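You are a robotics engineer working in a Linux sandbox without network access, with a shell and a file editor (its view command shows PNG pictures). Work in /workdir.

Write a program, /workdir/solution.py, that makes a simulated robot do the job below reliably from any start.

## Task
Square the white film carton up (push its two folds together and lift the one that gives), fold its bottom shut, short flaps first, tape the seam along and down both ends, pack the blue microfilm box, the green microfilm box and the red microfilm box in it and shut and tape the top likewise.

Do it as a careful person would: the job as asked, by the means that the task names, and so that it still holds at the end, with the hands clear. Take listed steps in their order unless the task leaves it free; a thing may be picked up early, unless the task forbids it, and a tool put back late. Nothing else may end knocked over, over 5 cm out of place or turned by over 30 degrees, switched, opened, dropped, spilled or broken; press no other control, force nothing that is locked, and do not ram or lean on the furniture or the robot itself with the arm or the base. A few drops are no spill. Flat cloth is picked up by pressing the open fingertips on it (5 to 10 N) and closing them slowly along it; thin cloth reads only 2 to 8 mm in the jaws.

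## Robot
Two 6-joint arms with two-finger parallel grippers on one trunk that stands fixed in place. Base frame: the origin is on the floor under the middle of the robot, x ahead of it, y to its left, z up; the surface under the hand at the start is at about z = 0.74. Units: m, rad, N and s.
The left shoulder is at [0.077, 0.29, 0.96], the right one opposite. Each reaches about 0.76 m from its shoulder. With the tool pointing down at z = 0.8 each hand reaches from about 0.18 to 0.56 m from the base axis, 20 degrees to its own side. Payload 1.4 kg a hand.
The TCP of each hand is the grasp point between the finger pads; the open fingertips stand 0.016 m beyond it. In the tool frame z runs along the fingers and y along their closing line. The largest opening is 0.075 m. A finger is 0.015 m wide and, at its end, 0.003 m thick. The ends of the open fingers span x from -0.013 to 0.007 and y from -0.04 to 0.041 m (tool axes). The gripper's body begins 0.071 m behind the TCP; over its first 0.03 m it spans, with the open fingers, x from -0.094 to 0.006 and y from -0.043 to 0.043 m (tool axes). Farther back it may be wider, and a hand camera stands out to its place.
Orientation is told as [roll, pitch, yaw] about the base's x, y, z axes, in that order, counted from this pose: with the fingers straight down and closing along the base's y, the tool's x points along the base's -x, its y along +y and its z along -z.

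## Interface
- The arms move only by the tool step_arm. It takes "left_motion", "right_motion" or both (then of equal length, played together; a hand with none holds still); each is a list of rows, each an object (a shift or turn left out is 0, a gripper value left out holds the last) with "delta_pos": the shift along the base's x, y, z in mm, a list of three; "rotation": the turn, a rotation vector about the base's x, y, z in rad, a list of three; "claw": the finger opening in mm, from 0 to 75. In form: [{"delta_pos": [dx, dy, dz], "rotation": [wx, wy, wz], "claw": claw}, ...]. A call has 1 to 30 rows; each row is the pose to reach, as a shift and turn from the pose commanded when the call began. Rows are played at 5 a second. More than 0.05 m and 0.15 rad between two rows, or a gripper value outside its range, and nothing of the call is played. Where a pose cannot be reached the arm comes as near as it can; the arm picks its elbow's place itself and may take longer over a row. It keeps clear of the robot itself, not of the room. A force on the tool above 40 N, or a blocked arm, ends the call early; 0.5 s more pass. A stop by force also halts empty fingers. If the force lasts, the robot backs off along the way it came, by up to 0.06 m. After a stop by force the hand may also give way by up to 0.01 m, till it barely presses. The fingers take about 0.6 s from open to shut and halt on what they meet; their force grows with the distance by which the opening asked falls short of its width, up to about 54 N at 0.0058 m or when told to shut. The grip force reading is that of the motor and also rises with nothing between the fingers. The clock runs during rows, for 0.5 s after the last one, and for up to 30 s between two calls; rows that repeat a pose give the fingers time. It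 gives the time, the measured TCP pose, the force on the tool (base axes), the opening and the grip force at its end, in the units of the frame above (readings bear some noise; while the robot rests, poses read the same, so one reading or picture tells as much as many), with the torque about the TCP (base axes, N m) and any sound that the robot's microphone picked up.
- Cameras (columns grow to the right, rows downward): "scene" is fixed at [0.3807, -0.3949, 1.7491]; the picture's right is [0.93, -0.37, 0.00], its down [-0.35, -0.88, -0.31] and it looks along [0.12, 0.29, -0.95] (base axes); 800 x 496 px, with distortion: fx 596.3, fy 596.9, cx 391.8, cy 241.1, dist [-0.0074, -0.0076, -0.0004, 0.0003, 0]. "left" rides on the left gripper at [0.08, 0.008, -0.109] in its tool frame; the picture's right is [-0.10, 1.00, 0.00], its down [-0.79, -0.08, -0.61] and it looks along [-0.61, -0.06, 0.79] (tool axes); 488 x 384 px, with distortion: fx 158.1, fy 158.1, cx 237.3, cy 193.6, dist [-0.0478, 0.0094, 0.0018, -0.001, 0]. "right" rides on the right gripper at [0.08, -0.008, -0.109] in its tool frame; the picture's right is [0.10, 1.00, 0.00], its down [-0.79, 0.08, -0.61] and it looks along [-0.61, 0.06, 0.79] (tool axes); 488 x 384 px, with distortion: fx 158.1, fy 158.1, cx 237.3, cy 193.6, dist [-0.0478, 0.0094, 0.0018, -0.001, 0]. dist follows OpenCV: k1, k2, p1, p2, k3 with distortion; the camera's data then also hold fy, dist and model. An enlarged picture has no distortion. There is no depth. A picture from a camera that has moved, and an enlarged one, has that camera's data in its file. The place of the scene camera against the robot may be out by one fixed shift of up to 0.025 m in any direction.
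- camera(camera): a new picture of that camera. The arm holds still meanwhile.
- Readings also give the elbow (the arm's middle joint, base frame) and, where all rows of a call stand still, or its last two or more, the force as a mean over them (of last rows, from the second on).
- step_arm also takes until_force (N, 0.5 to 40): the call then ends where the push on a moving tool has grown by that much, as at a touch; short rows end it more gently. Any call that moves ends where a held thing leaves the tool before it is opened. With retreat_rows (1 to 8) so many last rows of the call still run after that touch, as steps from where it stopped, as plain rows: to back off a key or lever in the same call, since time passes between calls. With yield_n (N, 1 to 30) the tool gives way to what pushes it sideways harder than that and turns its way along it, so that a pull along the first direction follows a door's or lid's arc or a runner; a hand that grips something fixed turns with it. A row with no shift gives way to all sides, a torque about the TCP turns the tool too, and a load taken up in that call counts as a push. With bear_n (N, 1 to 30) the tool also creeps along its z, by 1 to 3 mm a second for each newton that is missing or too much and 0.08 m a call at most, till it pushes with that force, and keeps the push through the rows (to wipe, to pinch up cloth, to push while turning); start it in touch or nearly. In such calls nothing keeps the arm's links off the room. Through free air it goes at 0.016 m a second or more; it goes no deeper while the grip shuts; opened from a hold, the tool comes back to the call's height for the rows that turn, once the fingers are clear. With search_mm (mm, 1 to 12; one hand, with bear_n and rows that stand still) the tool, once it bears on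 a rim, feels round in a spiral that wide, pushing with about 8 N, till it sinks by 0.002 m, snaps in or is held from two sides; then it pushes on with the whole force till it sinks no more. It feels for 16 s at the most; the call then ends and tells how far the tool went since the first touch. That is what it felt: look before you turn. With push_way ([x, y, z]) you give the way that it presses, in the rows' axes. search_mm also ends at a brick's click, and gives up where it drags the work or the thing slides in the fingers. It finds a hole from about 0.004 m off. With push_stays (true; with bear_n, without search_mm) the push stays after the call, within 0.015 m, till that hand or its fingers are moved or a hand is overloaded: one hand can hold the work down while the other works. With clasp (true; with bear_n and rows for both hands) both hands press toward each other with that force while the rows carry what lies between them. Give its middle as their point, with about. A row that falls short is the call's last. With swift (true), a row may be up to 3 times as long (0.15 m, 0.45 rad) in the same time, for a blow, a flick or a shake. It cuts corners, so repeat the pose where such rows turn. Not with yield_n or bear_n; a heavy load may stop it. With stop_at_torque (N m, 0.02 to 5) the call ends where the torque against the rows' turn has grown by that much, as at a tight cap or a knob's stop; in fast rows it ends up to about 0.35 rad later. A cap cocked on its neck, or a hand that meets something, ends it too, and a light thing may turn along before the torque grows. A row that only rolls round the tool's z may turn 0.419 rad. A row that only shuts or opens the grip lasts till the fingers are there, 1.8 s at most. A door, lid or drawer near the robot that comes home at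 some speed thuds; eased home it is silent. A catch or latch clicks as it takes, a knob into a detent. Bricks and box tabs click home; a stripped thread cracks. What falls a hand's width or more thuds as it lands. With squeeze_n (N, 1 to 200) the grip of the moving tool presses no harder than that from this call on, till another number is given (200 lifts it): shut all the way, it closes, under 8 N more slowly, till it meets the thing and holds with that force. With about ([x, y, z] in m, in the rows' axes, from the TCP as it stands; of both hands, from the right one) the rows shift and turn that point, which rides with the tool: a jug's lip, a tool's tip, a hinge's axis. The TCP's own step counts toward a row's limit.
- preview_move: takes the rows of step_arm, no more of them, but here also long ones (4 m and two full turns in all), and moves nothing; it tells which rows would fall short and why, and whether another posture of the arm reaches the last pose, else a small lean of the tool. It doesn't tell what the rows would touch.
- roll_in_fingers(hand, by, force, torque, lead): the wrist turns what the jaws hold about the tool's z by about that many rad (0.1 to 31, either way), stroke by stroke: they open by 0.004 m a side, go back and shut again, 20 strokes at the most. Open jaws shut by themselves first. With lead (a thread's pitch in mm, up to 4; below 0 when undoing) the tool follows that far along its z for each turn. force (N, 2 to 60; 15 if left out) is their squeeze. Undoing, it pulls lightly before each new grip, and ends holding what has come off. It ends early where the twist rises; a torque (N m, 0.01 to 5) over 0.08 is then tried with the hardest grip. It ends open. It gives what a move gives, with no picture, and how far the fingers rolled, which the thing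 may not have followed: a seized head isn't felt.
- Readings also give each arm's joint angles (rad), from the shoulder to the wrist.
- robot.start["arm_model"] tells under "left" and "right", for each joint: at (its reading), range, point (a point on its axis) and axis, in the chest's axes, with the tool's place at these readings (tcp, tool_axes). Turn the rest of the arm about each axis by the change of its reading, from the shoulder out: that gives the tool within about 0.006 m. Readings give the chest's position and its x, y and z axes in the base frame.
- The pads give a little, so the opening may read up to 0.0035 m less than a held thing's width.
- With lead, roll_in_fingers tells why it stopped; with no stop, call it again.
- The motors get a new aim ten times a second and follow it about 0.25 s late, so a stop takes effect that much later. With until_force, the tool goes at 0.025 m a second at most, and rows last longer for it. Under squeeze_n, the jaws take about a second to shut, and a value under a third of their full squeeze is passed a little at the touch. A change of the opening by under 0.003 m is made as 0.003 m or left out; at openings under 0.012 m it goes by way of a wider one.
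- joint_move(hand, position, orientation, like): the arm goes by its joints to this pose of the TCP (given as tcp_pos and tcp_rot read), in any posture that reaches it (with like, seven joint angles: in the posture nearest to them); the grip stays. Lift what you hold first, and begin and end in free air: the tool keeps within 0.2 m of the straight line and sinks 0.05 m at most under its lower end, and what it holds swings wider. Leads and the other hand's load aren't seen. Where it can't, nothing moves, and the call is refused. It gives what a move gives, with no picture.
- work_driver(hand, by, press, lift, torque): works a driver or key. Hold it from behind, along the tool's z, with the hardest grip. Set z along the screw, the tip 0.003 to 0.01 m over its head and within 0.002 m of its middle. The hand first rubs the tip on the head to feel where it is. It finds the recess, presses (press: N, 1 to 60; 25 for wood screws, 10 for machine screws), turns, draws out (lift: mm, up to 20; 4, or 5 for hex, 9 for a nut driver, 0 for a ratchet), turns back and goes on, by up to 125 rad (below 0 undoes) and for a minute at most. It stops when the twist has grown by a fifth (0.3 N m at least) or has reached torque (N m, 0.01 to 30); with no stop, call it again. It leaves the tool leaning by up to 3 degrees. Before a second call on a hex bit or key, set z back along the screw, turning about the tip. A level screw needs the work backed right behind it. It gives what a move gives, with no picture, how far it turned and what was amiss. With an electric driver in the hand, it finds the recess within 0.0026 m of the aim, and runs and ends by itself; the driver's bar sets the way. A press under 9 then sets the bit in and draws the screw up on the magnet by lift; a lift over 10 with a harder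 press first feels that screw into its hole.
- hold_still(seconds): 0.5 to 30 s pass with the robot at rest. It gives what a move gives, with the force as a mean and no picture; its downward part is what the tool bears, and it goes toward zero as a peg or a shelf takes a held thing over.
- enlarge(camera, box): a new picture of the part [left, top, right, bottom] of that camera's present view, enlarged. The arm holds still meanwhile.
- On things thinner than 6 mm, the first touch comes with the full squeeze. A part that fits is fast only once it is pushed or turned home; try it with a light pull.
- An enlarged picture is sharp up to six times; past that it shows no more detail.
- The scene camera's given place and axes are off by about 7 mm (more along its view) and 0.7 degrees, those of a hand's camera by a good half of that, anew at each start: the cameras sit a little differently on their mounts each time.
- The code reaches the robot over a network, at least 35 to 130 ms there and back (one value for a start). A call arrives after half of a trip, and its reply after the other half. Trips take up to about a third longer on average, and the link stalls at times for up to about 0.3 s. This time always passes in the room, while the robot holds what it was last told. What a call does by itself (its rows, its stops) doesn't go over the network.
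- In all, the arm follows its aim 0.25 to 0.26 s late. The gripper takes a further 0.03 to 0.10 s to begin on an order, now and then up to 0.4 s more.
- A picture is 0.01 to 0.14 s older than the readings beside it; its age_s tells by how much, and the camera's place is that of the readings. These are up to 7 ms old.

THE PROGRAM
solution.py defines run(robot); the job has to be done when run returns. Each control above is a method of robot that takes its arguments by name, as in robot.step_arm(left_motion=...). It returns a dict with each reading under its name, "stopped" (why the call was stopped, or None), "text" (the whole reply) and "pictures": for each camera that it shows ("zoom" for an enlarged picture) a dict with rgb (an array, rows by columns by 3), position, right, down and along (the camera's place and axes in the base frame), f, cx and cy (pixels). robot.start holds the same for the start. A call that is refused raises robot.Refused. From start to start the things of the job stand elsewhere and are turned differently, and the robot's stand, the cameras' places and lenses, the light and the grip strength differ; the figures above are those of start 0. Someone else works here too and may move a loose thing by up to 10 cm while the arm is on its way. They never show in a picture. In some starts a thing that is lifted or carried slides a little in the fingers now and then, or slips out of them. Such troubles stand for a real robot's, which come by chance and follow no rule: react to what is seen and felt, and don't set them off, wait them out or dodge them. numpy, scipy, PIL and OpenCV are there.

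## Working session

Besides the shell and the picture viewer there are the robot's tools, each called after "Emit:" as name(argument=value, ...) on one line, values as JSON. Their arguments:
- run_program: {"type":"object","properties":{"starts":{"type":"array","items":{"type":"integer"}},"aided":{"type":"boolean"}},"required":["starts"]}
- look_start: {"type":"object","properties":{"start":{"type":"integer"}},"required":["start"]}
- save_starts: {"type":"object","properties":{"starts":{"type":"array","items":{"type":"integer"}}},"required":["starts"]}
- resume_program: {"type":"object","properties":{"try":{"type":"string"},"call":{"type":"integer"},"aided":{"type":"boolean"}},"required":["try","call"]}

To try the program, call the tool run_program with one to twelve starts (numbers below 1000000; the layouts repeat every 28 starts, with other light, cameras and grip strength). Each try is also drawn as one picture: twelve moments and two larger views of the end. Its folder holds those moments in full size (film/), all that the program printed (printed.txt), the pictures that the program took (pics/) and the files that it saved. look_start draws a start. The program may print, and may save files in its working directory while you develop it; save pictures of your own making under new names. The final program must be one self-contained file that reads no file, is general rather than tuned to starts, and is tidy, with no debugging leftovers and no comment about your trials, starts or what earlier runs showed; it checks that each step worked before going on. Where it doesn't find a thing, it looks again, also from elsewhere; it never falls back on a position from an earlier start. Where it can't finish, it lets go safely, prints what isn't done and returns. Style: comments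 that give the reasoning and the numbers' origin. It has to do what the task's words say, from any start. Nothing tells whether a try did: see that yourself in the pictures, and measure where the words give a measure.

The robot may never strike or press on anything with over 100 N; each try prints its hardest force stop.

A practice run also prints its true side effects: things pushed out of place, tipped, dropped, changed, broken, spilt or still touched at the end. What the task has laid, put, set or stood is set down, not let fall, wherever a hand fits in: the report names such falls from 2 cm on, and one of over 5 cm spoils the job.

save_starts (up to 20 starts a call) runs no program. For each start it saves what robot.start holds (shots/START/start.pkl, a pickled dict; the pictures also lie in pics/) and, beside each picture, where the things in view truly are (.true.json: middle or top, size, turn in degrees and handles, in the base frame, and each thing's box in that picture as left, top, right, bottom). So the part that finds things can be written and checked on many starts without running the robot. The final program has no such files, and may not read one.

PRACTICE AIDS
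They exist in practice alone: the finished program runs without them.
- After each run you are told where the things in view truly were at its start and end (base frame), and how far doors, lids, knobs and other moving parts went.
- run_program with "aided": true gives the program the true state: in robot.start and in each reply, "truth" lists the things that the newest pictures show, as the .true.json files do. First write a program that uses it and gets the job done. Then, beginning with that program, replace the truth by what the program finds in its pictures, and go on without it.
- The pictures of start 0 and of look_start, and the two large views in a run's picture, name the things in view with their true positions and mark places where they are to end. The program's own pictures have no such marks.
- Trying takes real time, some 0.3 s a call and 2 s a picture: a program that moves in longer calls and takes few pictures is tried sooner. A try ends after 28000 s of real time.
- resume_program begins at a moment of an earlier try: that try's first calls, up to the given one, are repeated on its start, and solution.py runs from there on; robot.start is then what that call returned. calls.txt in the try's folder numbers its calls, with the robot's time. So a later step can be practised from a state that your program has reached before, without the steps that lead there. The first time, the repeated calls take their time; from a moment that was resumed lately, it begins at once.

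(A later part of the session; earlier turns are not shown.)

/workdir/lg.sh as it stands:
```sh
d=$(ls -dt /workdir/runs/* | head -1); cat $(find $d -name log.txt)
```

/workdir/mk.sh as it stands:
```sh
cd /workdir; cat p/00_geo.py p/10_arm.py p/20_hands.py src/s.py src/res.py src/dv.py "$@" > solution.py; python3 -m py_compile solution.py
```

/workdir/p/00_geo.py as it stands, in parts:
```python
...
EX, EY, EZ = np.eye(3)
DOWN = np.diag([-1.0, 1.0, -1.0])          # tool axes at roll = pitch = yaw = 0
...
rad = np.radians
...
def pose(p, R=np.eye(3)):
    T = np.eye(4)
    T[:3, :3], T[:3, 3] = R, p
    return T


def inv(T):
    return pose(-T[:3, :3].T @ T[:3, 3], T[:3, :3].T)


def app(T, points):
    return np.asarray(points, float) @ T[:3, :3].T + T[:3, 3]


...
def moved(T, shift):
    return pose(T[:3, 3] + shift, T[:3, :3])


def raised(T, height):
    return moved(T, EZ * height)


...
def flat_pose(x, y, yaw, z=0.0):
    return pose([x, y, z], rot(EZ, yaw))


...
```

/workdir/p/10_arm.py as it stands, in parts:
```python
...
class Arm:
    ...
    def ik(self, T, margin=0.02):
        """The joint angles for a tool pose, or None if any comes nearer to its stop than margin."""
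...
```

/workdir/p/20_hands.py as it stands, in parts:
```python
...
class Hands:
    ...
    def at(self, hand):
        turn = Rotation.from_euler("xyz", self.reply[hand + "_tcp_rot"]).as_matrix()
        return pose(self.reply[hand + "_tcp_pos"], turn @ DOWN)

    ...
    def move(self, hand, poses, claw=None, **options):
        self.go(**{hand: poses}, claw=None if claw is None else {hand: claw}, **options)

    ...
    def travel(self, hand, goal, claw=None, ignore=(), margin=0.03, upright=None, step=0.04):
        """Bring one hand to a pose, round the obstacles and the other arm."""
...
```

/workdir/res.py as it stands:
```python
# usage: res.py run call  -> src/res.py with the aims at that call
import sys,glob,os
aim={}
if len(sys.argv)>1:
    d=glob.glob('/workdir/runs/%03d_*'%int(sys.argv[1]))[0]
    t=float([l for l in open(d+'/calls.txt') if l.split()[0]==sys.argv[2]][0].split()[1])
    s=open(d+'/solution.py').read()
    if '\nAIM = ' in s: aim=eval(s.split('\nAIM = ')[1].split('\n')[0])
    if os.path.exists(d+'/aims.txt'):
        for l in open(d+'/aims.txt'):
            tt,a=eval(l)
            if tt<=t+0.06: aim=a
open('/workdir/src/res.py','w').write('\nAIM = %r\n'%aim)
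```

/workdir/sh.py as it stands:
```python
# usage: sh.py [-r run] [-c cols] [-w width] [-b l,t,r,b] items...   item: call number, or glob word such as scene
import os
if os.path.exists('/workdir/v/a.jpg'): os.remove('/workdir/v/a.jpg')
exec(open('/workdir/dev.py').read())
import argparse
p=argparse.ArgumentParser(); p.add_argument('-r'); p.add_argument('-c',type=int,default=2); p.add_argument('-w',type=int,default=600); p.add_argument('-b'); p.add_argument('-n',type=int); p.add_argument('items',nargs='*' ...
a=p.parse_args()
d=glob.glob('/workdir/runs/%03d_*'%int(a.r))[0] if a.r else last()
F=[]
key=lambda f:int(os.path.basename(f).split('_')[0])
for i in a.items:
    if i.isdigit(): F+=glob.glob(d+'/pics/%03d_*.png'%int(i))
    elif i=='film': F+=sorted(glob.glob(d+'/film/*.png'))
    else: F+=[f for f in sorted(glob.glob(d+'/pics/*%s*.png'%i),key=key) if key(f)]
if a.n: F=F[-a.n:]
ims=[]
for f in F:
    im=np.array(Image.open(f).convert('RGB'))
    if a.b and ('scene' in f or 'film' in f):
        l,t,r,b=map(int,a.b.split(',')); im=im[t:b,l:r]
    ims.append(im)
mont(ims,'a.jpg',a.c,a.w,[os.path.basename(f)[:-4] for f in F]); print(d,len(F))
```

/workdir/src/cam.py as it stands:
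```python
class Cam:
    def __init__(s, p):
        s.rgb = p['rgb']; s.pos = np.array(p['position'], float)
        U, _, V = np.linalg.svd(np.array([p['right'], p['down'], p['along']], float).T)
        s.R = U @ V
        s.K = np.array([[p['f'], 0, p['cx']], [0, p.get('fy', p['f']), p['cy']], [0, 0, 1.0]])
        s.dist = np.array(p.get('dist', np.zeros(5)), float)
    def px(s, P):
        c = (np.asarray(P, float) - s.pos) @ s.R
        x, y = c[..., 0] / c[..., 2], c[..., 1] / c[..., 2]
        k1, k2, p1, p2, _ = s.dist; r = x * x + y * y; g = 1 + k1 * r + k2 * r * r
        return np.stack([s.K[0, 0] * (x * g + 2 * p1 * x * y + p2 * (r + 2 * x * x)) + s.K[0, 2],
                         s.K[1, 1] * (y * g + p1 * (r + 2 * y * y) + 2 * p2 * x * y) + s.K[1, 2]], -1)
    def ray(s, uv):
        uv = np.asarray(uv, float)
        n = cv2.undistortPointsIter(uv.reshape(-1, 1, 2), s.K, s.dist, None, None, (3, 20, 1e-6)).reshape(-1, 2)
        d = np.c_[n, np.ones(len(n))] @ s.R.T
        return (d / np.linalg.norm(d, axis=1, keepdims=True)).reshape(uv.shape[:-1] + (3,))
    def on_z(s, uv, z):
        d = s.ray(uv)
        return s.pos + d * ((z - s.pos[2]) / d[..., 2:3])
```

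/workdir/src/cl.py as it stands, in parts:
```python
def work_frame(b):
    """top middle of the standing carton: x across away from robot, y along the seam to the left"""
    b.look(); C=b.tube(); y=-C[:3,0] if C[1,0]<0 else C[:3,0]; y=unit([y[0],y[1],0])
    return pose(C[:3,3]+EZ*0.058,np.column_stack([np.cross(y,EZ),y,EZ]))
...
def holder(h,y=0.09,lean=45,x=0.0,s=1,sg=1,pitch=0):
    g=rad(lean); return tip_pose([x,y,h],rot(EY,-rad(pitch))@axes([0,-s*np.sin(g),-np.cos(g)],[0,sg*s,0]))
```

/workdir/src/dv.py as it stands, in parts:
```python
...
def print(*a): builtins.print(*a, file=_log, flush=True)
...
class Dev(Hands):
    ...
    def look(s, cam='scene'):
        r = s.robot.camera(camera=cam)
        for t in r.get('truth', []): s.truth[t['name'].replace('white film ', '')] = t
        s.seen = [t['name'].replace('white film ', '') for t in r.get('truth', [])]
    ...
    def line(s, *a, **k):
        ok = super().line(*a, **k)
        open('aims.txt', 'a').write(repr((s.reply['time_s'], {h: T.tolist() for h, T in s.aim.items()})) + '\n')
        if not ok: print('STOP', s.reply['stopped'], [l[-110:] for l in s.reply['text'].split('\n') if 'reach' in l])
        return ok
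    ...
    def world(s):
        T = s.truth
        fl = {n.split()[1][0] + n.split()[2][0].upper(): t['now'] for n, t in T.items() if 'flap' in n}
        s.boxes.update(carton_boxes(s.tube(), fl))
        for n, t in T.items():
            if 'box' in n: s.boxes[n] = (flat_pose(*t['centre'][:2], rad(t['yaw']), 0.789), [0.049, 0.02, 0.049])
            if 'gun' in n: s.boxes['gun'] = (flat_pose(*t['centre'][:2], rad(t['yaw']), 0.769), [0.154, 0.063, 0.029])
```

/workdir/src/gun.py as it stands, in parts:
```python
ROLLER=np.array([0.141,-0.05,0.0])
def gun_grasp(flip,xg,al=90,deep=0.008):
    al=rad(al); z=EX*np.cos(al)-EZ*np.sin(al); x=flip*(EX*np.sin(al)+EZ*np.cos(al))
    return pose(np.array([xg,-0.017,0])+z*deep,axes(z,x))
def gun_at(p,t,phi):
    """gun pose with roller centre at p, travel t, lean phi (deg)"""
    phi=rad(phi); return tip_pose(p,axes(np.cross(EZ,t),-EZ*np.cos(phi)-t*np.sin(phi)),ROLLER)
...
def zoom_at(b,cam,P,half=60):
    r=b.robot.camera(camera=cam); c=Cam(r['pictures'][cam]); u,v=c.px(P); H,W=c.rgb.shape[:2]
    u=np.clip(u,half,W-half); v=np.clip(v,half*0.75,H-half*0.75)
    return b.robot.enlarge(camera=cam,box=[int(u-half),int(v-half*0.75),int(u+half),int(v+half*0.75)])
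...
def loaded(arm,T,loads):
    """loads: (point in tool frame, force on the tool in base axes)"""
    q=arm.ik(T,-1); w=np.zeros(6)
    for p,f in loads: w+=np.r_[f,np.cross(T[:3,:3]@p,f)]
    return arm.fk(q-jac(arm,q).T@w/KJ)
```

```bash
cd /workdir; cat e22.py; ls -t runs | head -5; sh lg.sh | cut -c1-220; cat src/res.py | cut -c1-200
```

```text
def run(robot):
    b=Dev(robot); h='right'; G=gun_grasp(1,-0.05); W=work_frame(b); Gi=inv(G)
    def aim(y,z,phi,f=(0,0)):
        return loaded(b.arm[h],W@gun_at(np.array([0,y,z]),EY,phi)@G,[(app(Gi,[0.02,0,0]),-4.3*EZ),(app(Gi,ROLLER),W[:3,:3]@np.array([0,f[0],f[1]]))])
    def st(tag,z=True):
        b.F(tag,('scene',)); p=app(inv(W)@b.at(h)@Gi,ROLLER); print('   roller',p); jl(b,h)
        if z: zoom_at(b,'scene',app(W,[0,-0.06,-0.01]),90); zoom_at(b,'left',app(W,[0,-0.06,0.02]),70)
    def go(*a,step=0.01): b.line(right=aim(*a),step=step,turn=0.04,rest=2)
    go(-0.04,0.08,5); st('lift')
    go(-0.3,0.08,-20,step=0.02); st('away')
    b.move('left',[b.at('left'),raised(b.at('left'),0.03)],step=0.01); st('left off'); b.wait(20); st('later',False)
    print(b.robot.camera(camera='scene')['text'])
    print([t for n,t in b.truth.items() if 'flap' not in n and 'wall' not in n])
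042_start27
041_start27
040_start27
039_start27
038_start27
lift bab=87.9 bat=4.5 frb=90.3 leb=90.0 lew=88.6 rib=90.0 gun [0.44, -0.222, 1.165] y-102 t89 C [0.357, -0.145, 0.884] y-92 t90 t=296.0 [ 12. -25.  30.] [ -1.   3. -18.] heard: snap
   roller [-0.002 -0.039  0.078]
   JL right dq [0.63 0.56 0.15 3.39 0.66 0.26] tau [ 0.21  2.37  3.01  1.36 -0.09  0.12] F [-0.3, 0.4, -6.7]
away bab=87.9 frb=90.3 leb=90.0 lew=88.6 rib=90.0 gun [0.426, -0.549, 1.134] y89 t90 C [0.357, -0.145, 0.884] y-92 t90 t=300.8 [ 12. -25.  30.] [ -2.  -1. -14.]
   roller [-0.002 -0.302  0.077]
   JL right dq [-0.14  0.02  0.67  2.88  0.2  -1.28] tau [ 0.62  1.92  3.11  1.37 -0.53  0.01] F [-2.4, 3.3, -7.0]
left off bab=87.9 frb=89.2 leb=89.7 lew=88.6 rib=89.7 gun [0.427, -0.549, 1.134] y89 t90 C [0.357, -0.145, 0.884] y-92 t90 t=303.4 [-1. -1.  1.] [ -2.  -1. -14.]
   roller [-0.002 -0.302  0.077]
   JL right dq [-0.11 -0.07  0.71  2.92  0.35 -1.28] tau [-0.13  1.74  2.36  1.02 -0.16 -0.04] F [-2.0, 1.0, -5.4]
later bab=87.9 frb=89.2 leb=89.7 lew=88.6 rib=89.7 gun [0.427, -0.549, 1.135] y89 t90 C [0.357, -0.145, 0.884] y-92 t90 t=324.3 [-1. -2.  1.] [ -2.  -1. -14.]
   roller [-0.002 -0.302  0.077]
   JL right dq [-0.11 -0.    0.62  2.89  0.29 -1.24] tau [ 0.04  1.7   1.74  0.71  0.06 -0.08] F [0.3, 0.1, -4.1]
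taken
[{'name': 'white film carton', 'centre': [0.357, -0.145, 0.884], 'size': [0.24, 0.116, 0.004], 'yaw': -92.0, 'tilt': 90, 'foot_top_z': [0.826, 0.942]}, {'name': 'blue microfilm box', 'centre': [0.436, 0.24, 0.789], 'size

AIM = {'left': [[0.026734566845516998, 0.99939082703857, -0.0224329655506996, 0.4482790781018797], [0.7655778239875335, -0.034899496299826145, -0.6423960697291617, -0.041281362298652466], [-0.64278763
```

```bash
cd /workdir; python3 sh.py -r 42 -c 3 -w 500 zoom; ls runs/042*/pics | tr '\n' ' '
```

```text
/workdir/runs/042_start27 7
274_zoom.json 274_zoom.png 275_scene.json 275_scene.png 277_scene.json 277_scene.png 278_scene.json 278_scene.png 279_zoom.json 279_zoom.png 280_left.json 280_left.png 281_zoom.json 281_zoom.png 283_scene.json 283_scene.png 284_scene.json 284_scene.png 285_zoom.json 285_zoom.png 286_left.json 286_left.png 287_zoom.json 287_zoom.png 289_scene.json 289_scene.png 290_scene.json 290_scene.png 291_zoom.json 291_zoom.png 292_left.json 292_left.png 293_zoom.json 293_zoom.png 296_scene.json 296_scene.png 297_scene.json 297_scene.png 
```

View /workdir/v/a.jpg

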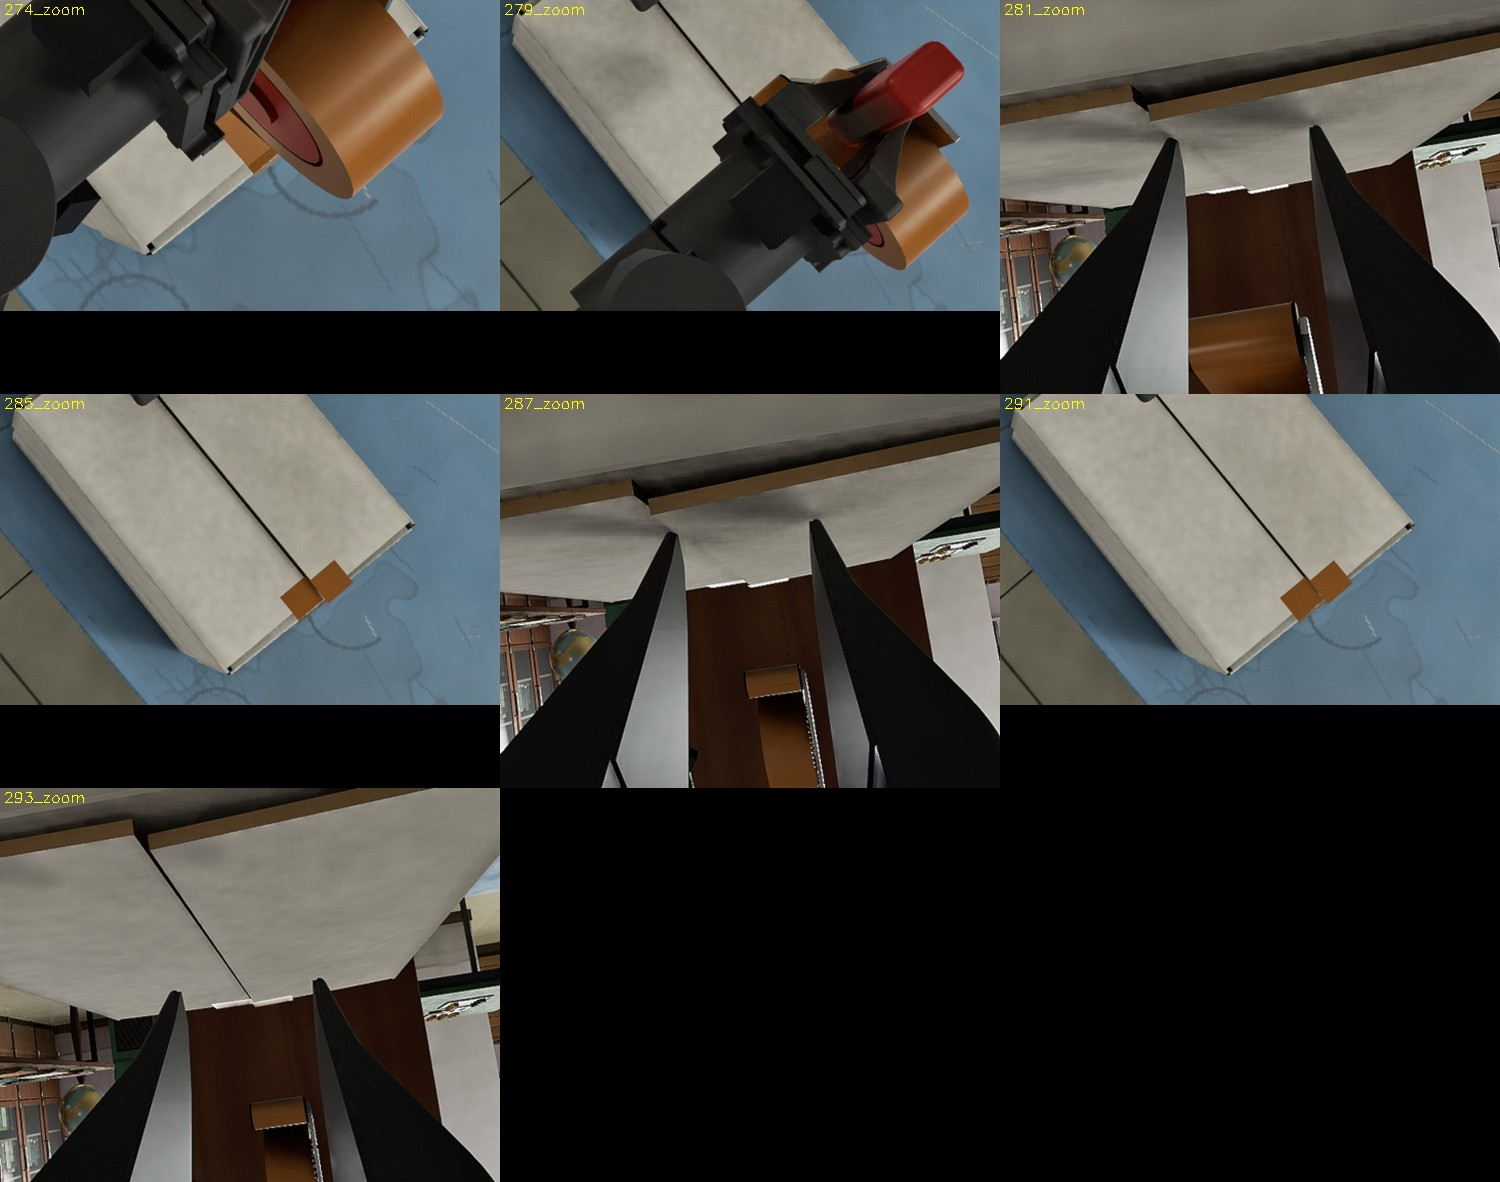

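```bash
cd /workdir; cat runs/041*/log.txt 2>/dev/null | cut -c1-200 || cat $(find runs/041* -name log.txt) | cut -c1-200; find runs/041* -name log.txt; ls runs/041*
```

```text
near bab=87.7 frb=90.3 leb=90.0 lew=88.6 rib=90.0 gun [0.435, -0.414, 0.997] y86 t91 C [0.356, -0.145, 0.884] y-92 t90 t=267.9 [ 12. -25.  30.] [ -2.   3. -16.]
   roller [-0.002 -0.159 -0.052]
   JL right dq [ 0.55 -0.26  0.35  4.    0.71 -1.38] tau [ 0.25  0.92  1.25  0.56 -0.14 -0.12] F [-0.3, 0.7, -2.8]
press bab=87.7 frb=90.3 leb=90.0 lew=88.6 rib=90.0 gun [0.435, -0.395, 0.998] y85 t91 C [0.356, -0.145, 0.884] y-92 t90 t=270.6 [ 12. -25.  30.] [ -1. -12. -12.] heard: rip
   roller [-0.001 -0.135 -0.05 ]
   JL right dq [-0.18 -0.01  0.1   2.58  3.   -4.48] tau [-2.24  1.28  0.54  0.34  1.03 -0.79] F [1.1, -6.2, -3.0]
up bab=87.7 frb=90.3 leb=90.0 lew=88.6 rib=90.0 gun [0.434, -0.394, 1.019] y85 t91 C [0.356, -0.144, 0.884] y-92 t90 t=274.8 [ 12. -25.  30.] [ -2. -12. -16.]
   roller [-0.003 -0.135 -0.029]
   JL right dq [-0.28  0.15  0.78  1.95  2.64 -4.96] tau [-0.66  2.02  2.4   0.97  0.38 -0.8 ] F [0.1, -1.4, -6.4]
up bab=87.7 frb=90.3 leb=90.0 lew=88.6 rib=90.0 gun [0.435, -0.381, 1.06] y84 t92 C [0.356, -0.144, 0.884] y-92 t90 t=277.8 [ 12. -25.  30.] [ -2.  -9. -13.] heard: rip
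   roller [-0.002 -0.13   0.004]
   JL right dq [-0.06 -0.1   0.49  2.28  2.51 -3.8 ] tau [-1.16  1.73  2.24  0.91  0.49 -0.7 ] F [-0.8, -2.8, -5.4]
corner bab=87.7 frb=90.3 leb=90.0 lew=88.6 rib=90.0 gun [0.433, -0.315, 1.094] y-99 t89 C [0.356, -0.144, 0.884] y-92 t90 t=283.5 [ 12. -25.  30.] [ -3.  -3. -10.]
   roller [-0.01  -0.131  0.007]
   JL right dq [ 0.05 -0.22  0.15  2.46  0.81 -0.63] tau [-0.54  0.51  0.8   0.39  0.22 -0.14] F [-0.2, -1.5, -1.6]
along bab=87.7 frb=90.3 leb=90.0 lew=88.7 rib=90.0 gun [0.431, -0.266, 1.098] y-101 t88 C [0.355, -0.144, 0.884] y-92 t90 t=287.8 [ 12. -25.  30.] [ -5. -19. -12.]
   roller [-0.02  -0.126  0.007]
   JL right dq [-0.15  0.1  -0.09  3.83  4.25 -5.97] tau [-1.77  0.83  2.4   1.36  1.   -0.89] F [-3.0, -5.0, -3.9]
along bab=87.9 frb=90.3 frt=-5.4 leb=90.0 lew=88.6 rib=90.0 gun [0.437, -0.211, 1.105] y-99 t88 C [0.367, -0.145, 0.884] y-92 t90 t=290.6 [ 12. -24.  30.] [-2. -7. -3.]
   roller [-0.008 -0.06   0.012]
   JL right dq [ 0.1   0.09 -0.15  1.31  1.95 -2.42] tau [-0.74 -0.54  0.82  0.84  0.77 -0.51] F [-4.7, -2.9, 0.5]
lift bab=87.9 frb=90.3 leb=90.0 lew=88.6 rib=90.0 gun [0.439, -0.198, 1.129] y-95 t89 C [0.357, -0.145, 0.884] y-92 t90 t=293.6 [ 12. -25.  31.] [ -2.   1. -16.]
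   roller [-0.003 -0.04   0.038]
   JL right dq [0.17 0.23 0.39 3.16 0.24 1.19] tau [0.08 1.53 2.42 1.07 0.1  0.21] F [-1.9, -0.4, -5.4]
runs/041_start27/log.txt
aims.txt
calls.txt
film
film.png
log.txt
pics
printed.txt
solution.py
```

```bash
cd /workdir; python3 res.py 40 199; cat > src/tp.py <<'E'
def taper(b,h,G,W):
    Gi=inv(G)
    def aim(y,z,phi,f=(0,0),x=0):
        return loaded(b.arm[h],W@gun_at(np.array([x,y,z]),EY,phi)@G,[(app(Gi,[0.02,0,0]),-4.3*EZ),(app(Gi,ROLLER),W[:3,:3]@np.array([0,f[0],f[1]]))])
    def st(tag,cams=('scene',)):
        snd=[l for l in b.reply['text'].split('\n') if 'heard' in l]
        b.look(); T=b.truth; p=app(inv(W)@b.at(h)@Gi,ROLLER)
        print(tag,'roller',(p*1e3).round(),'F',b.reply[h+'_ft_force'],'C',T['carton']['centre'],T['carton']['yaw'],[(n.split()[1][:2]+n.split()[2][0],t['now']) for n,t in T.items() if 'flap' in n and 1.5<abs(t['now']) and abs(t['now']-90)>1],snd)
    def go(*a,step=0.005,rest=1,**k): return b.line(**{h:aim(*a,**k)},step=step,turn=0.05,rest=rest)
    return aim,st,go
E
cat > e23.py <<'E'
def run(robot):
    b=Dev(robot); h='right'; G=gun_grasp(1,-0.05); W=work_frame(b); aim,st,go=taper(b,h,G,W)
    go(-0.16,-0.05,-25); go(-0.136,-0.05,-25,(-3,0)); st('press')
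    go(-0.136,-0.025,-25,(-3,0)); st('up')
    go(-0.136,0.0,-20,(-3,0)); st('up')
    go(-0.134,0.016,-10,(-2,0)); st('up'); go(-0.12,0.019,5); st('corner')
    go(-0.11,0.016,15,(0,3)); st('on')
    for y in (-0.09,-0.07,-0.05): go(y,0.016,15,(0,3)); st('along'); zoom_at(b,'scene',app(W,[0,-0.06,-0.01]),80)
    b.move('left',[b.at('left'),raised(b.at('left'),0.03),moved(b.at('left'),[-0.03,0.25,0.05])],step=0.02); st('left off')
    for y in (-0.02,0.01,0.04,0.07,0.1): go(y,0.016,15,(0,3)); st('along')
    zoom_at(b,'scene',app(W,[0,-0.02,-0.01]),100); zoom_at(b,'left',app(W,[0,0.06,0.0]),90)
E
sh mk.sh src/cam.py src/gun.py src/cl.py src/tp.py e23.py
```

```text
(no output)
```

Emit:
resume_program(try="040_start27", call=199, aided=true)

```text
start 27: the program ran to its end; ended at 303 s after 42 calls; force stops 0; side effects: film tape gun is still touched; picture: runs/043_start27/film.png
truly, at the start (base frame, m): white film carton middle [0.47, -0.134, 0.742], turned -98.0 degrees; blue microfilm box middle [0.436, 0.24, 0.789], turned 102.0 degrees; white film carton inside top [0.419, -0.126, 0.828], turned -98.0 degrees; green microfilm box middle [0.547, 0.079, 0.789], turned 19.0 degrees; red microfilm box middle [0.672, 0.229, 0.789], turned 69.0 degrees; white film carton left bottom flap middle [0.379, -0.085, 0.749], turned to 0.0 degrees (shut 90.0, open 0.0); white film carton front bottom flap middle [0.37, -0.12, 0.742], turned to 0.0 degrees (shut 90.0, open 0.0); white film carton back bottom flap middle [0.346, -0.288, 0.752], turned to 0.0 degrees (shut 90.0, open 0.0); white film carton left wall middle [0.475, -0.099, 0.749], turned to 2.0 degrees (shut 90.0, open 0.0); white film carton back wall middle [0.447, -0.302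, 0.752], turned to 178.0 degrees (shut 90.0, open 0.0); white film carton left top flap middle [0.572, -0.112, 0.749], turned to 0.0 degrees (shut 90.0, open 0.0); white film carton front top flap middle [0.571, -0.148, 0.742], turned to 0.0 degrees (shut 90.0, open 0.0); white film carton back top flap middle [0.547, -0.316, 0.752], turned to 0.0 degrees (shut 90.0, open 0.0)
truly, at the end (base frame, m): white film carton middle [0.356, -0.144, 0.884], turned -92.0 degrees; blue microfilm box middle [0.436, 0.24, 0.789], turned 102.0 degrees; white film carton inside top [0.443, -0.148, 0.936], turned -92.0 degrees; green microfilm box middle [0.544, 0.102, 0.789], turned -2.0 degrees; red microfilm box middle [0.672, 0.229, 0.789], turned 69.0 degrees; red tape gun middle [0.449, -0.061, 1.108], turned -83.0 degrees; white film carton left bottom flap middle [0.445, -0.071, 0.938], turned to 89.7 degrees (shut 90.0, open 0.0); white film carton back bottom flap middle [0.486, -0.153, 0.943], turned to 88.7 degrees (shut 90.0, open 0.0); white film carton front bottom flap middle [0.399, -0.146, 0.943], turned to 89.1 degrees (shut 90.0, open 0.0); white film carton left wall middle [0.447, -0.028, 0.884], turned to 88.6 degrees (shut 90.0, open 0.0); white film carton right bottom flap middle [0.441, -0.228, 0.938], turned to 89.7 degrees (shut 90.0, open 0.0); white film carton back wall middle [0.529, -0.155, 0.884], turned to 91.4 degrees (shut 90.0, open 0.0); white film carton left top flap middle [0.447, -0.028, 0.787], turned to -0.0 degrees (shut 90.0, open 0.0); white film carton right wall middle [0.438, -0.272, 0.884], turned to 88.6 degrees (shut 90.0, open 0.0); white film carton back top flap middle [0.527, -0.155, 0.783], turned to 3.3 degrees (shut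 90.0, open 0.0); white film carton front top flap middle [0.357, -0.145, 0.783], turned to 1.1 degrees (shut 90.0, open 0.0)
truly, parts that move: white film carton left bottom flap turns from 90 (shut) to 0 (open) degrees: 0 at the start, 0 to 90 on the way, 89.7 at the end; white film carton front bottom flap turns from 90 (shut) to 0 (open) degrees: 0 at the start, 0 to 90.3 on the way, 89.1 at the end; white film carton back bottom flap turns from 90 (shut) to 0 (open) degrees: 0 at the start, 0 to 90 on the way, 88.7 at the end; white film carton left wall turns from 90 (shut) to 0 (open) degrees: 2 at the start, 2 to 88.6 on the way, 88.6 at the end; white film carton back wall turns from 90 (shut) to 0 (open) degrees: 178 at the start, 91.4 to 178 on the way, 91.4 at the end; white film carton left top flap turns from 90 (shut) to 0 (open) degrees: 0 at the start, 0 to 0 on the way, -0 at the end; white film carton front top flap turns from 90 (shut) to 0 (open) degrees: 0 at the start, 0 to 1.1 on the way, 1.1 at the end; white film carton back top flap turns from 90 (shut) to 0 (open) degrees: 0 at the start, 0 to 4.1 on the way, 3.3 at the end
```

```bash
cd /workdir; sh lg.sh | cut -c1-200; python3 sh.py -c 3 -w 500 -n 5 zoom
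```

```text
press roller [  -1. -136.  -50.] F [0.6, -4.7, -5.3] C [0.356, -0.145, 0.884] -92.0 [('bab', 87.7), ('bat', 4.1)] []
up roller [  -3. -136.  -28.] F [0.9, -1.7, -5.8] C [0.356, -0.145, 0.884] -92.0 [('bab', 87.7), ('bat', 4.1)] []
up roller [  -1. -132.    3.] F [0.5, -2.1, -4.8] C [0.356, -0.145, 0.884] -92.0 [('bab', 87.7), ('bat', 4.1)] []
up roller [  -6. -120.   16.] F [-0.2, -0.3, -5.8] C [0.356, -0.145, 0.884] -92.0 [('bab', 87.7), ('bat', 4.1)] []
corner roller [  -4. -119.   19.] F [-1.3, -1.6, -6.5] C [0.356, -0.145, 0.884] -92.0 [('bab', 87.7), ('bat', 4.1)] []
on roller [  -0. -110.   14.] F [-0.7, -0.3, 0.9] C [0.356, -0.145, 0.884] -92.0 [('bat', 4.1)] []
along roller [ -2. -91.  14.] F [0.0, -1.6, -2.5] C [0.356, -0.145, 0.884] -92.0 [('bat', 4.1)] []
along roller [ -3. -72.  15.] F [-1.8, -2.1, -2.9] C [0.356, -0.145, 0.884] -92.0 [('bat', 4.0)] []
along roller [ -2. -51.  14.] F [-1.8, -2.3, -3.0] C [0.356, -0.144, 0.884] -92.0 [('bat', 4.0)] ['heard: rip']
left off roller [ -2. -51.  15.] F [-1.4, -2.0, -1.9] C [0.356, -0.145, 0.884] -92.0 [('bat', 3.7)] []
along roller [ -1. -22.  16.] F [-3.1, -3.1, -2.6] C [0.356, -0.145, 0.884] -92.0 [('bab', 88.8), ('bat', 3.6)] ['heard: rip']
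along roller [-1.  9. 16.] F [-1.8, -3.8, -2.1] C [0.356, -0.145, 0.884] -92.0 [('bab', 88.7), ('bat', 3.6)] ['heard: rip']
along roller [-2. 38. 16.] F [-1.2, -2.2, -1.2] C [0.356, -0.145, 0.884] -92.0 [('bab', 88.7), ('bat', 3.5)] ['heard: rip']
along roller [-1. 68. 16.] F [-1.2, -3.3, -2.4] C [0.356, -0.145, 0.884] -92.0 [('bab', 88.7), ('bat', 3.5)] ['heard: rip']
along roller [-0. 98. 17.] F [-1.3, -3.3, -2.6] C [0.356, -0.144, 0.884] -92.0 [('bab', 88.7), ('bat', 3.3)] ['heard: rip']
/workdir/runs/043_start27 5
```

View /workdir/v/a.jpg

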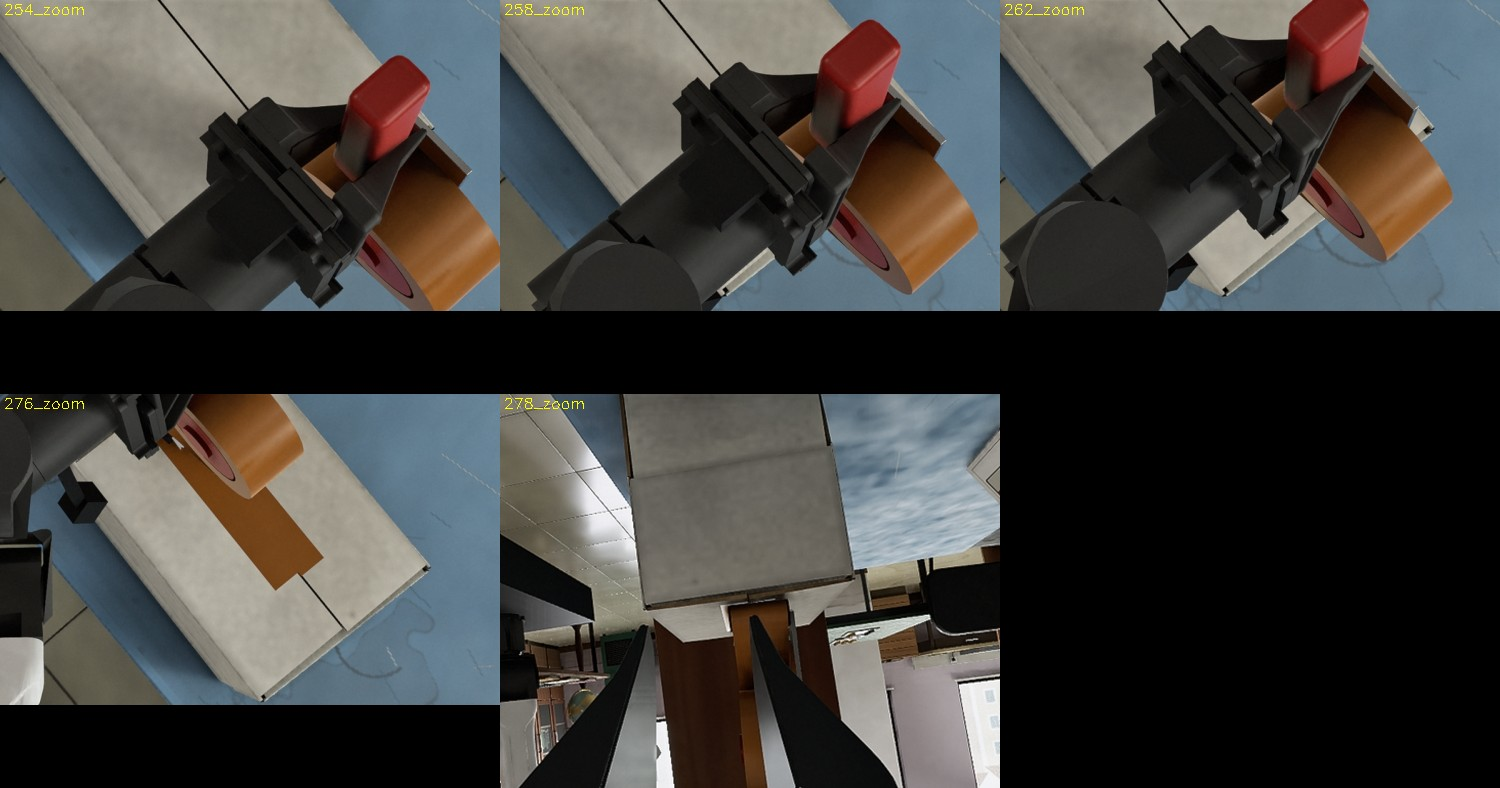

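```bash
cd /workdir; tail -4 runs/043*/calls.txt; cat > t5.py <<'E'
exec(open('dev.py').read()); exec(open('src/gun.py').read())
G=gun_grasp(1,-0.05); W=flat_pose(0.443,-0.15,rad(-2),0.942)
for y,z,phi in ((0.1,0.016,15),(0.12,0.016,45),(0.136,0,85),(0.136,-0.05,85),(0.136,-0.05,70),(0.19,0.016,15),(0.19,0.016,-20)):
    q=A['right'].ik(W@gun_at(np.array([0,y,z]),EY,phi)@G,-1); print(y,z,phi,None if q is None else np.degrees(q).round())
E
python3 t5.py
```

```text
238 303.2 s camera
239 303.3 s enlarge
240 303.3 s camera
241 303.4 s enlarge
0.1 0.016 15 [ 51.   4. 106. -20. 143. -15.]
0.12 0.016 45 [ 61.  31.  82. -23. 153. -45.]
0.136 0 85 [ 66.  65.  56. -31. 158. -85.]
0.136 -0.05 85 [ 66.  71.  57. -38. 158. -85.]
0.136 -0.05 70 [ 65.  59.  67. -36. 157. -70.]
0.19 0.016 15 [ 58.  21.  86. -17. 150. -15.]
0.19 0.016 -20 [ 46.  -3. 120. -27. 138.  20.]
```

```bash
cd /workdir; python3 res.py 43 237; cat > e24.py <<'E'
def run(robot):
    b=Dev(robot); h='right'; G=gun_grasp(1,-0.05); W=work_frame(b); aim,st,go=taper(b,h,G,W); b.world()
    b.travel('left',pose([0.35,0.42,1.0],DOWN),0.06)
    go(0.11,0.016,35,(0,3)); st('end')
    go(0.12,0.016,60,(0,2)); st('end')
    go(0.129,0.012,75,(0,1)); st('corner'); zoom_at(b,'scene',app(W,[0,0.06,-0.01]),100)
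    go(0.134,0.0,85); st('corner')
    go(0.135,-0.02,92); st('down')
    go(0.134,-0.05,92); st('down'); zoom_at(b,'scene',app(W,[0,0.06,-0.01]),100)
    go(0.125,-0.05,92); st('push')
    go(0.135,-0.05,70); st('tilt')
    go(0.17,-0.05,70); st('off');go(0.2,0.0,40); st('off'); go(0.2,0.1,15); go(-0.2,0.1,0,step=0.03); st('off')
    zoom_at(b,'scene',app(W,[0,0.0,-0.01]),100)
    b.world(); b.travel('left',W@holder(0.03,y=0.24,lean=70),0.07); zoom_at(b,'left',app(W,[0,0.12,-0.02]),90)
E
sh mk.sh src/cam.py src/gun.py src/cl.py src/tp.py e24.py
```

```text
(no output)
```

Emit:
resume_program(try="043_start27", call=237, aided=true)

```text
start 27: the program ran to its end; ended at 355 s after 35 calls; force stops 0; side effects: film tape gun is still touched; picture: runs/044_start27/film.png
truly, at the start (base frame, m): white film carton middle [0.47, -0.134, 0.742], turned -98.0 degrees; blue microfilm box middle [0.436, 0.24, 0.789], turned 102.0 degrees; white film carton inside top [0.419, -0.126, 0.828], turned -98.0 degrees; green microfilm box middle [0.547, 0.079, 0.789], turned 19.0 degrees; red microfilm box middle [0.672, 0.229, 0.789], turned 69.0 degrees; white film carton left bottom flap middle [0.379, -0.085, 0.749], turned to 0.0 degrees (shut 90.0, open 0.0); white film carton front bottom flap middle [0.37, -0.12, 0.742], turned to 0.0 degrees (shut 90.0, open 0.0); white film carton back bottom flap middle [0.346, -0.288, 0.752], turned to 0.0 degrees (shut 90.0, open 0.0); white film carton left wall middle [0.475, -0.099, 0.749], turned to 2.0 degrees (shut 90.0, open 0.0); white film carton back wall middle [0.447, -0.302, 0.752], turned to 178.0 degrees (shut 90.0, open 0.0); white film carton left top flap middle [0.572, -0.112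, 0.749], turned to 0.0 degrees (shut 90.0, open 0.0); white film carton front top flap middle [0.571, -0.148, 0.742], turned to 0.0 degrees (shut 90.0, open 0.0); white film carton back top flap middle [0.547, -0.316, 0.752], turned to 0.0 degrees (shut 90.0, open 0.0)
truly, at the end (base frame, m): white film carton middle [0.354, -0.151, 0.884], turned -92.0 degrees; blue microfilm box middle [0.436, 0.24, 0.789], turned 102.0 degrees; white film carton inside top [0.441, -0.154, 0.936], turned -92.0 degrees; green microfilm box middle [0.544, 0.102, 0.789], turned -2.0 degrees; red microfilm box middle [0.672, 0.229, 0.789], turned 69.0 degrees; red tape gun middle [0.43, -0.4, 1.178], turned 79.0 degrees; white film carton left wall middle [0.445, -0.034, 0.884], turned to 88.6 degrees (shut 90.0, open 0.0); white film carton left bottom flap middle [0.442, -0.077, 0.938], turned to 89.7 degrees (shut 90.0, open 0.0); white film carton left top flap middle [0.445, -0.034, 0.787], turned to -0.0 degrees (shut 90.0, open 0.0); white film carton front bottom flap middle [0.397, -0.153, 0.943], turned to 89.1 degrees (shut 90.0, open 0.0); white film carton back bottom flap middle [0.484, -0.159, 0.943], turned to 88.7 degrees (shut 90.0, open 0.0); white film carton back wall middle [0.528, -0.161, 0.884], turned to 91.4 degrees (shut 90.0, open 0.0); white film carton right bottom flap middle [0.439, -0.235, 0.938], turned to 89.7 degrees (shut 90.0, open 0.0); white film carton front top flap middle [0.355, -0.151, 0.783], turned to 1.1 degrees (shut 90.0, open 0.0); white film carton back top flap middle [0.526, -0.161, 0.783], turned to 1.4 degrees (shut 90.0, open 0.0); white film carton right wall middle [0.437, -0.278, 0.884], turned to 88.6 degrees (shut 90.0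, open 0.0)
truly, parts that move: white film carton left bottom flap turns from 90 (shut) to 0 (open) degrees: 0 at the start, 0 to 90 on the way, 89.7 at the end; white film carton front bottom flap turns from 90 (shut) to 0 (open) degrees: 0 at the start, 0 to 90.3 on the way, 89.1 at the end; white film carton back bottom flap turns from 90 (shut) to 0 (open) degrees: 0 at the start, 0 to 90 on the way, 88.7 at the end; white film carton left wall turns from 90 (shut) to 0 (open) degrees: 2 at the start, 2 to 88.6 on the way, 88.6 at the end; white film carton back wall turns from 90 (shut) to 0 (open) degrees: 178 at the start, 91.4 to 178 on the way, 91.4 at the end; white film carton left top flap turns from 90 (shut) to 0 (open) degrees: 0 at the start, 0 to 0 on the way, -0 at the end; white film carton front top flap turns from 90 (shut) to 0 (open) degrees: 0 at the start, 0 to 1.1 on the way, 1.1 at the end; white film carton back top flap turns from 90 (shut) to 0 (open) degrees: 0 at the start, 0 to 4.1 on the way, 1.4 at the end
```

```bash
cd /workdir; sh lg.sh | cut -c1-200; python3 sh.py -c 2 -w 600 -n 4 zoom
```

```text
end roller [ -2. 108.  16.] F [-1.7, -4.0, -2.5] C [0.356, -0.144, 0.884] -92.0 [('bab', 88.7), ('bat', 3.0)] ['heard: rip']
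end roller [ -1. 119.  18.] F [-2.1, -4.6, -1.8] C [0.356, -0.144, 0.884] -92.0 [('bab', 88.7), ('bat', 3.0)] []
corner roller [ -0. 132.   7.] F [-4.9, -9.6, -4.5] C [0.354, -0.147, 0.884] -92.0 [('bab', 88.7)] []
corner roller [  1. 136.   1.] F [-2.6, -4.6, -3.1] C [0.354, -0.147, 0.884] -92.0 [('bab', 88.7)] []
down roller [ -0. 136. -19.] F [-2.4, -6.7, -2.8] C [0.354, -0.147, 0.884] -92.0 [('bab', 88.7)] []
down roller [ -1. 136. -47.] F [0.3, -0.5, -3.1] C [0.354, -0.147, 0.884] -92.0 [('bab', 88.7)] []
push roller [ -1. 127. -50.] F [2.3, 5.9, -6.5] C [0.354, -0.151, 0.884] -92.0 [('bab', 88.7)] []
tilt roller [ -1. 135. -51.] F [2.7, 4.8, -6.0] C [0.354, -0.151, 0.884] -92.0 [('bab', 88.7)] []
off roller [ -2. 170. -51.] F [-2.2, -7.2, -3.8] C [0.354, -0.151, 0.884] -92.0 [('bab', 88.7)] []
off roller [ -1. 201.  -2.] F [0.7, 3.8, -5.1] C [0.354, -0.151, 0.884] -92.0 [('bab', 88.7)] []
off roller [  -7. -201.   97.] F [1.1, 0.0, -1.5] C [0.354, -0.151, 0.884] -92.0 [('bab', 88.7)] []
/workdir/runs/044_start27 4
```

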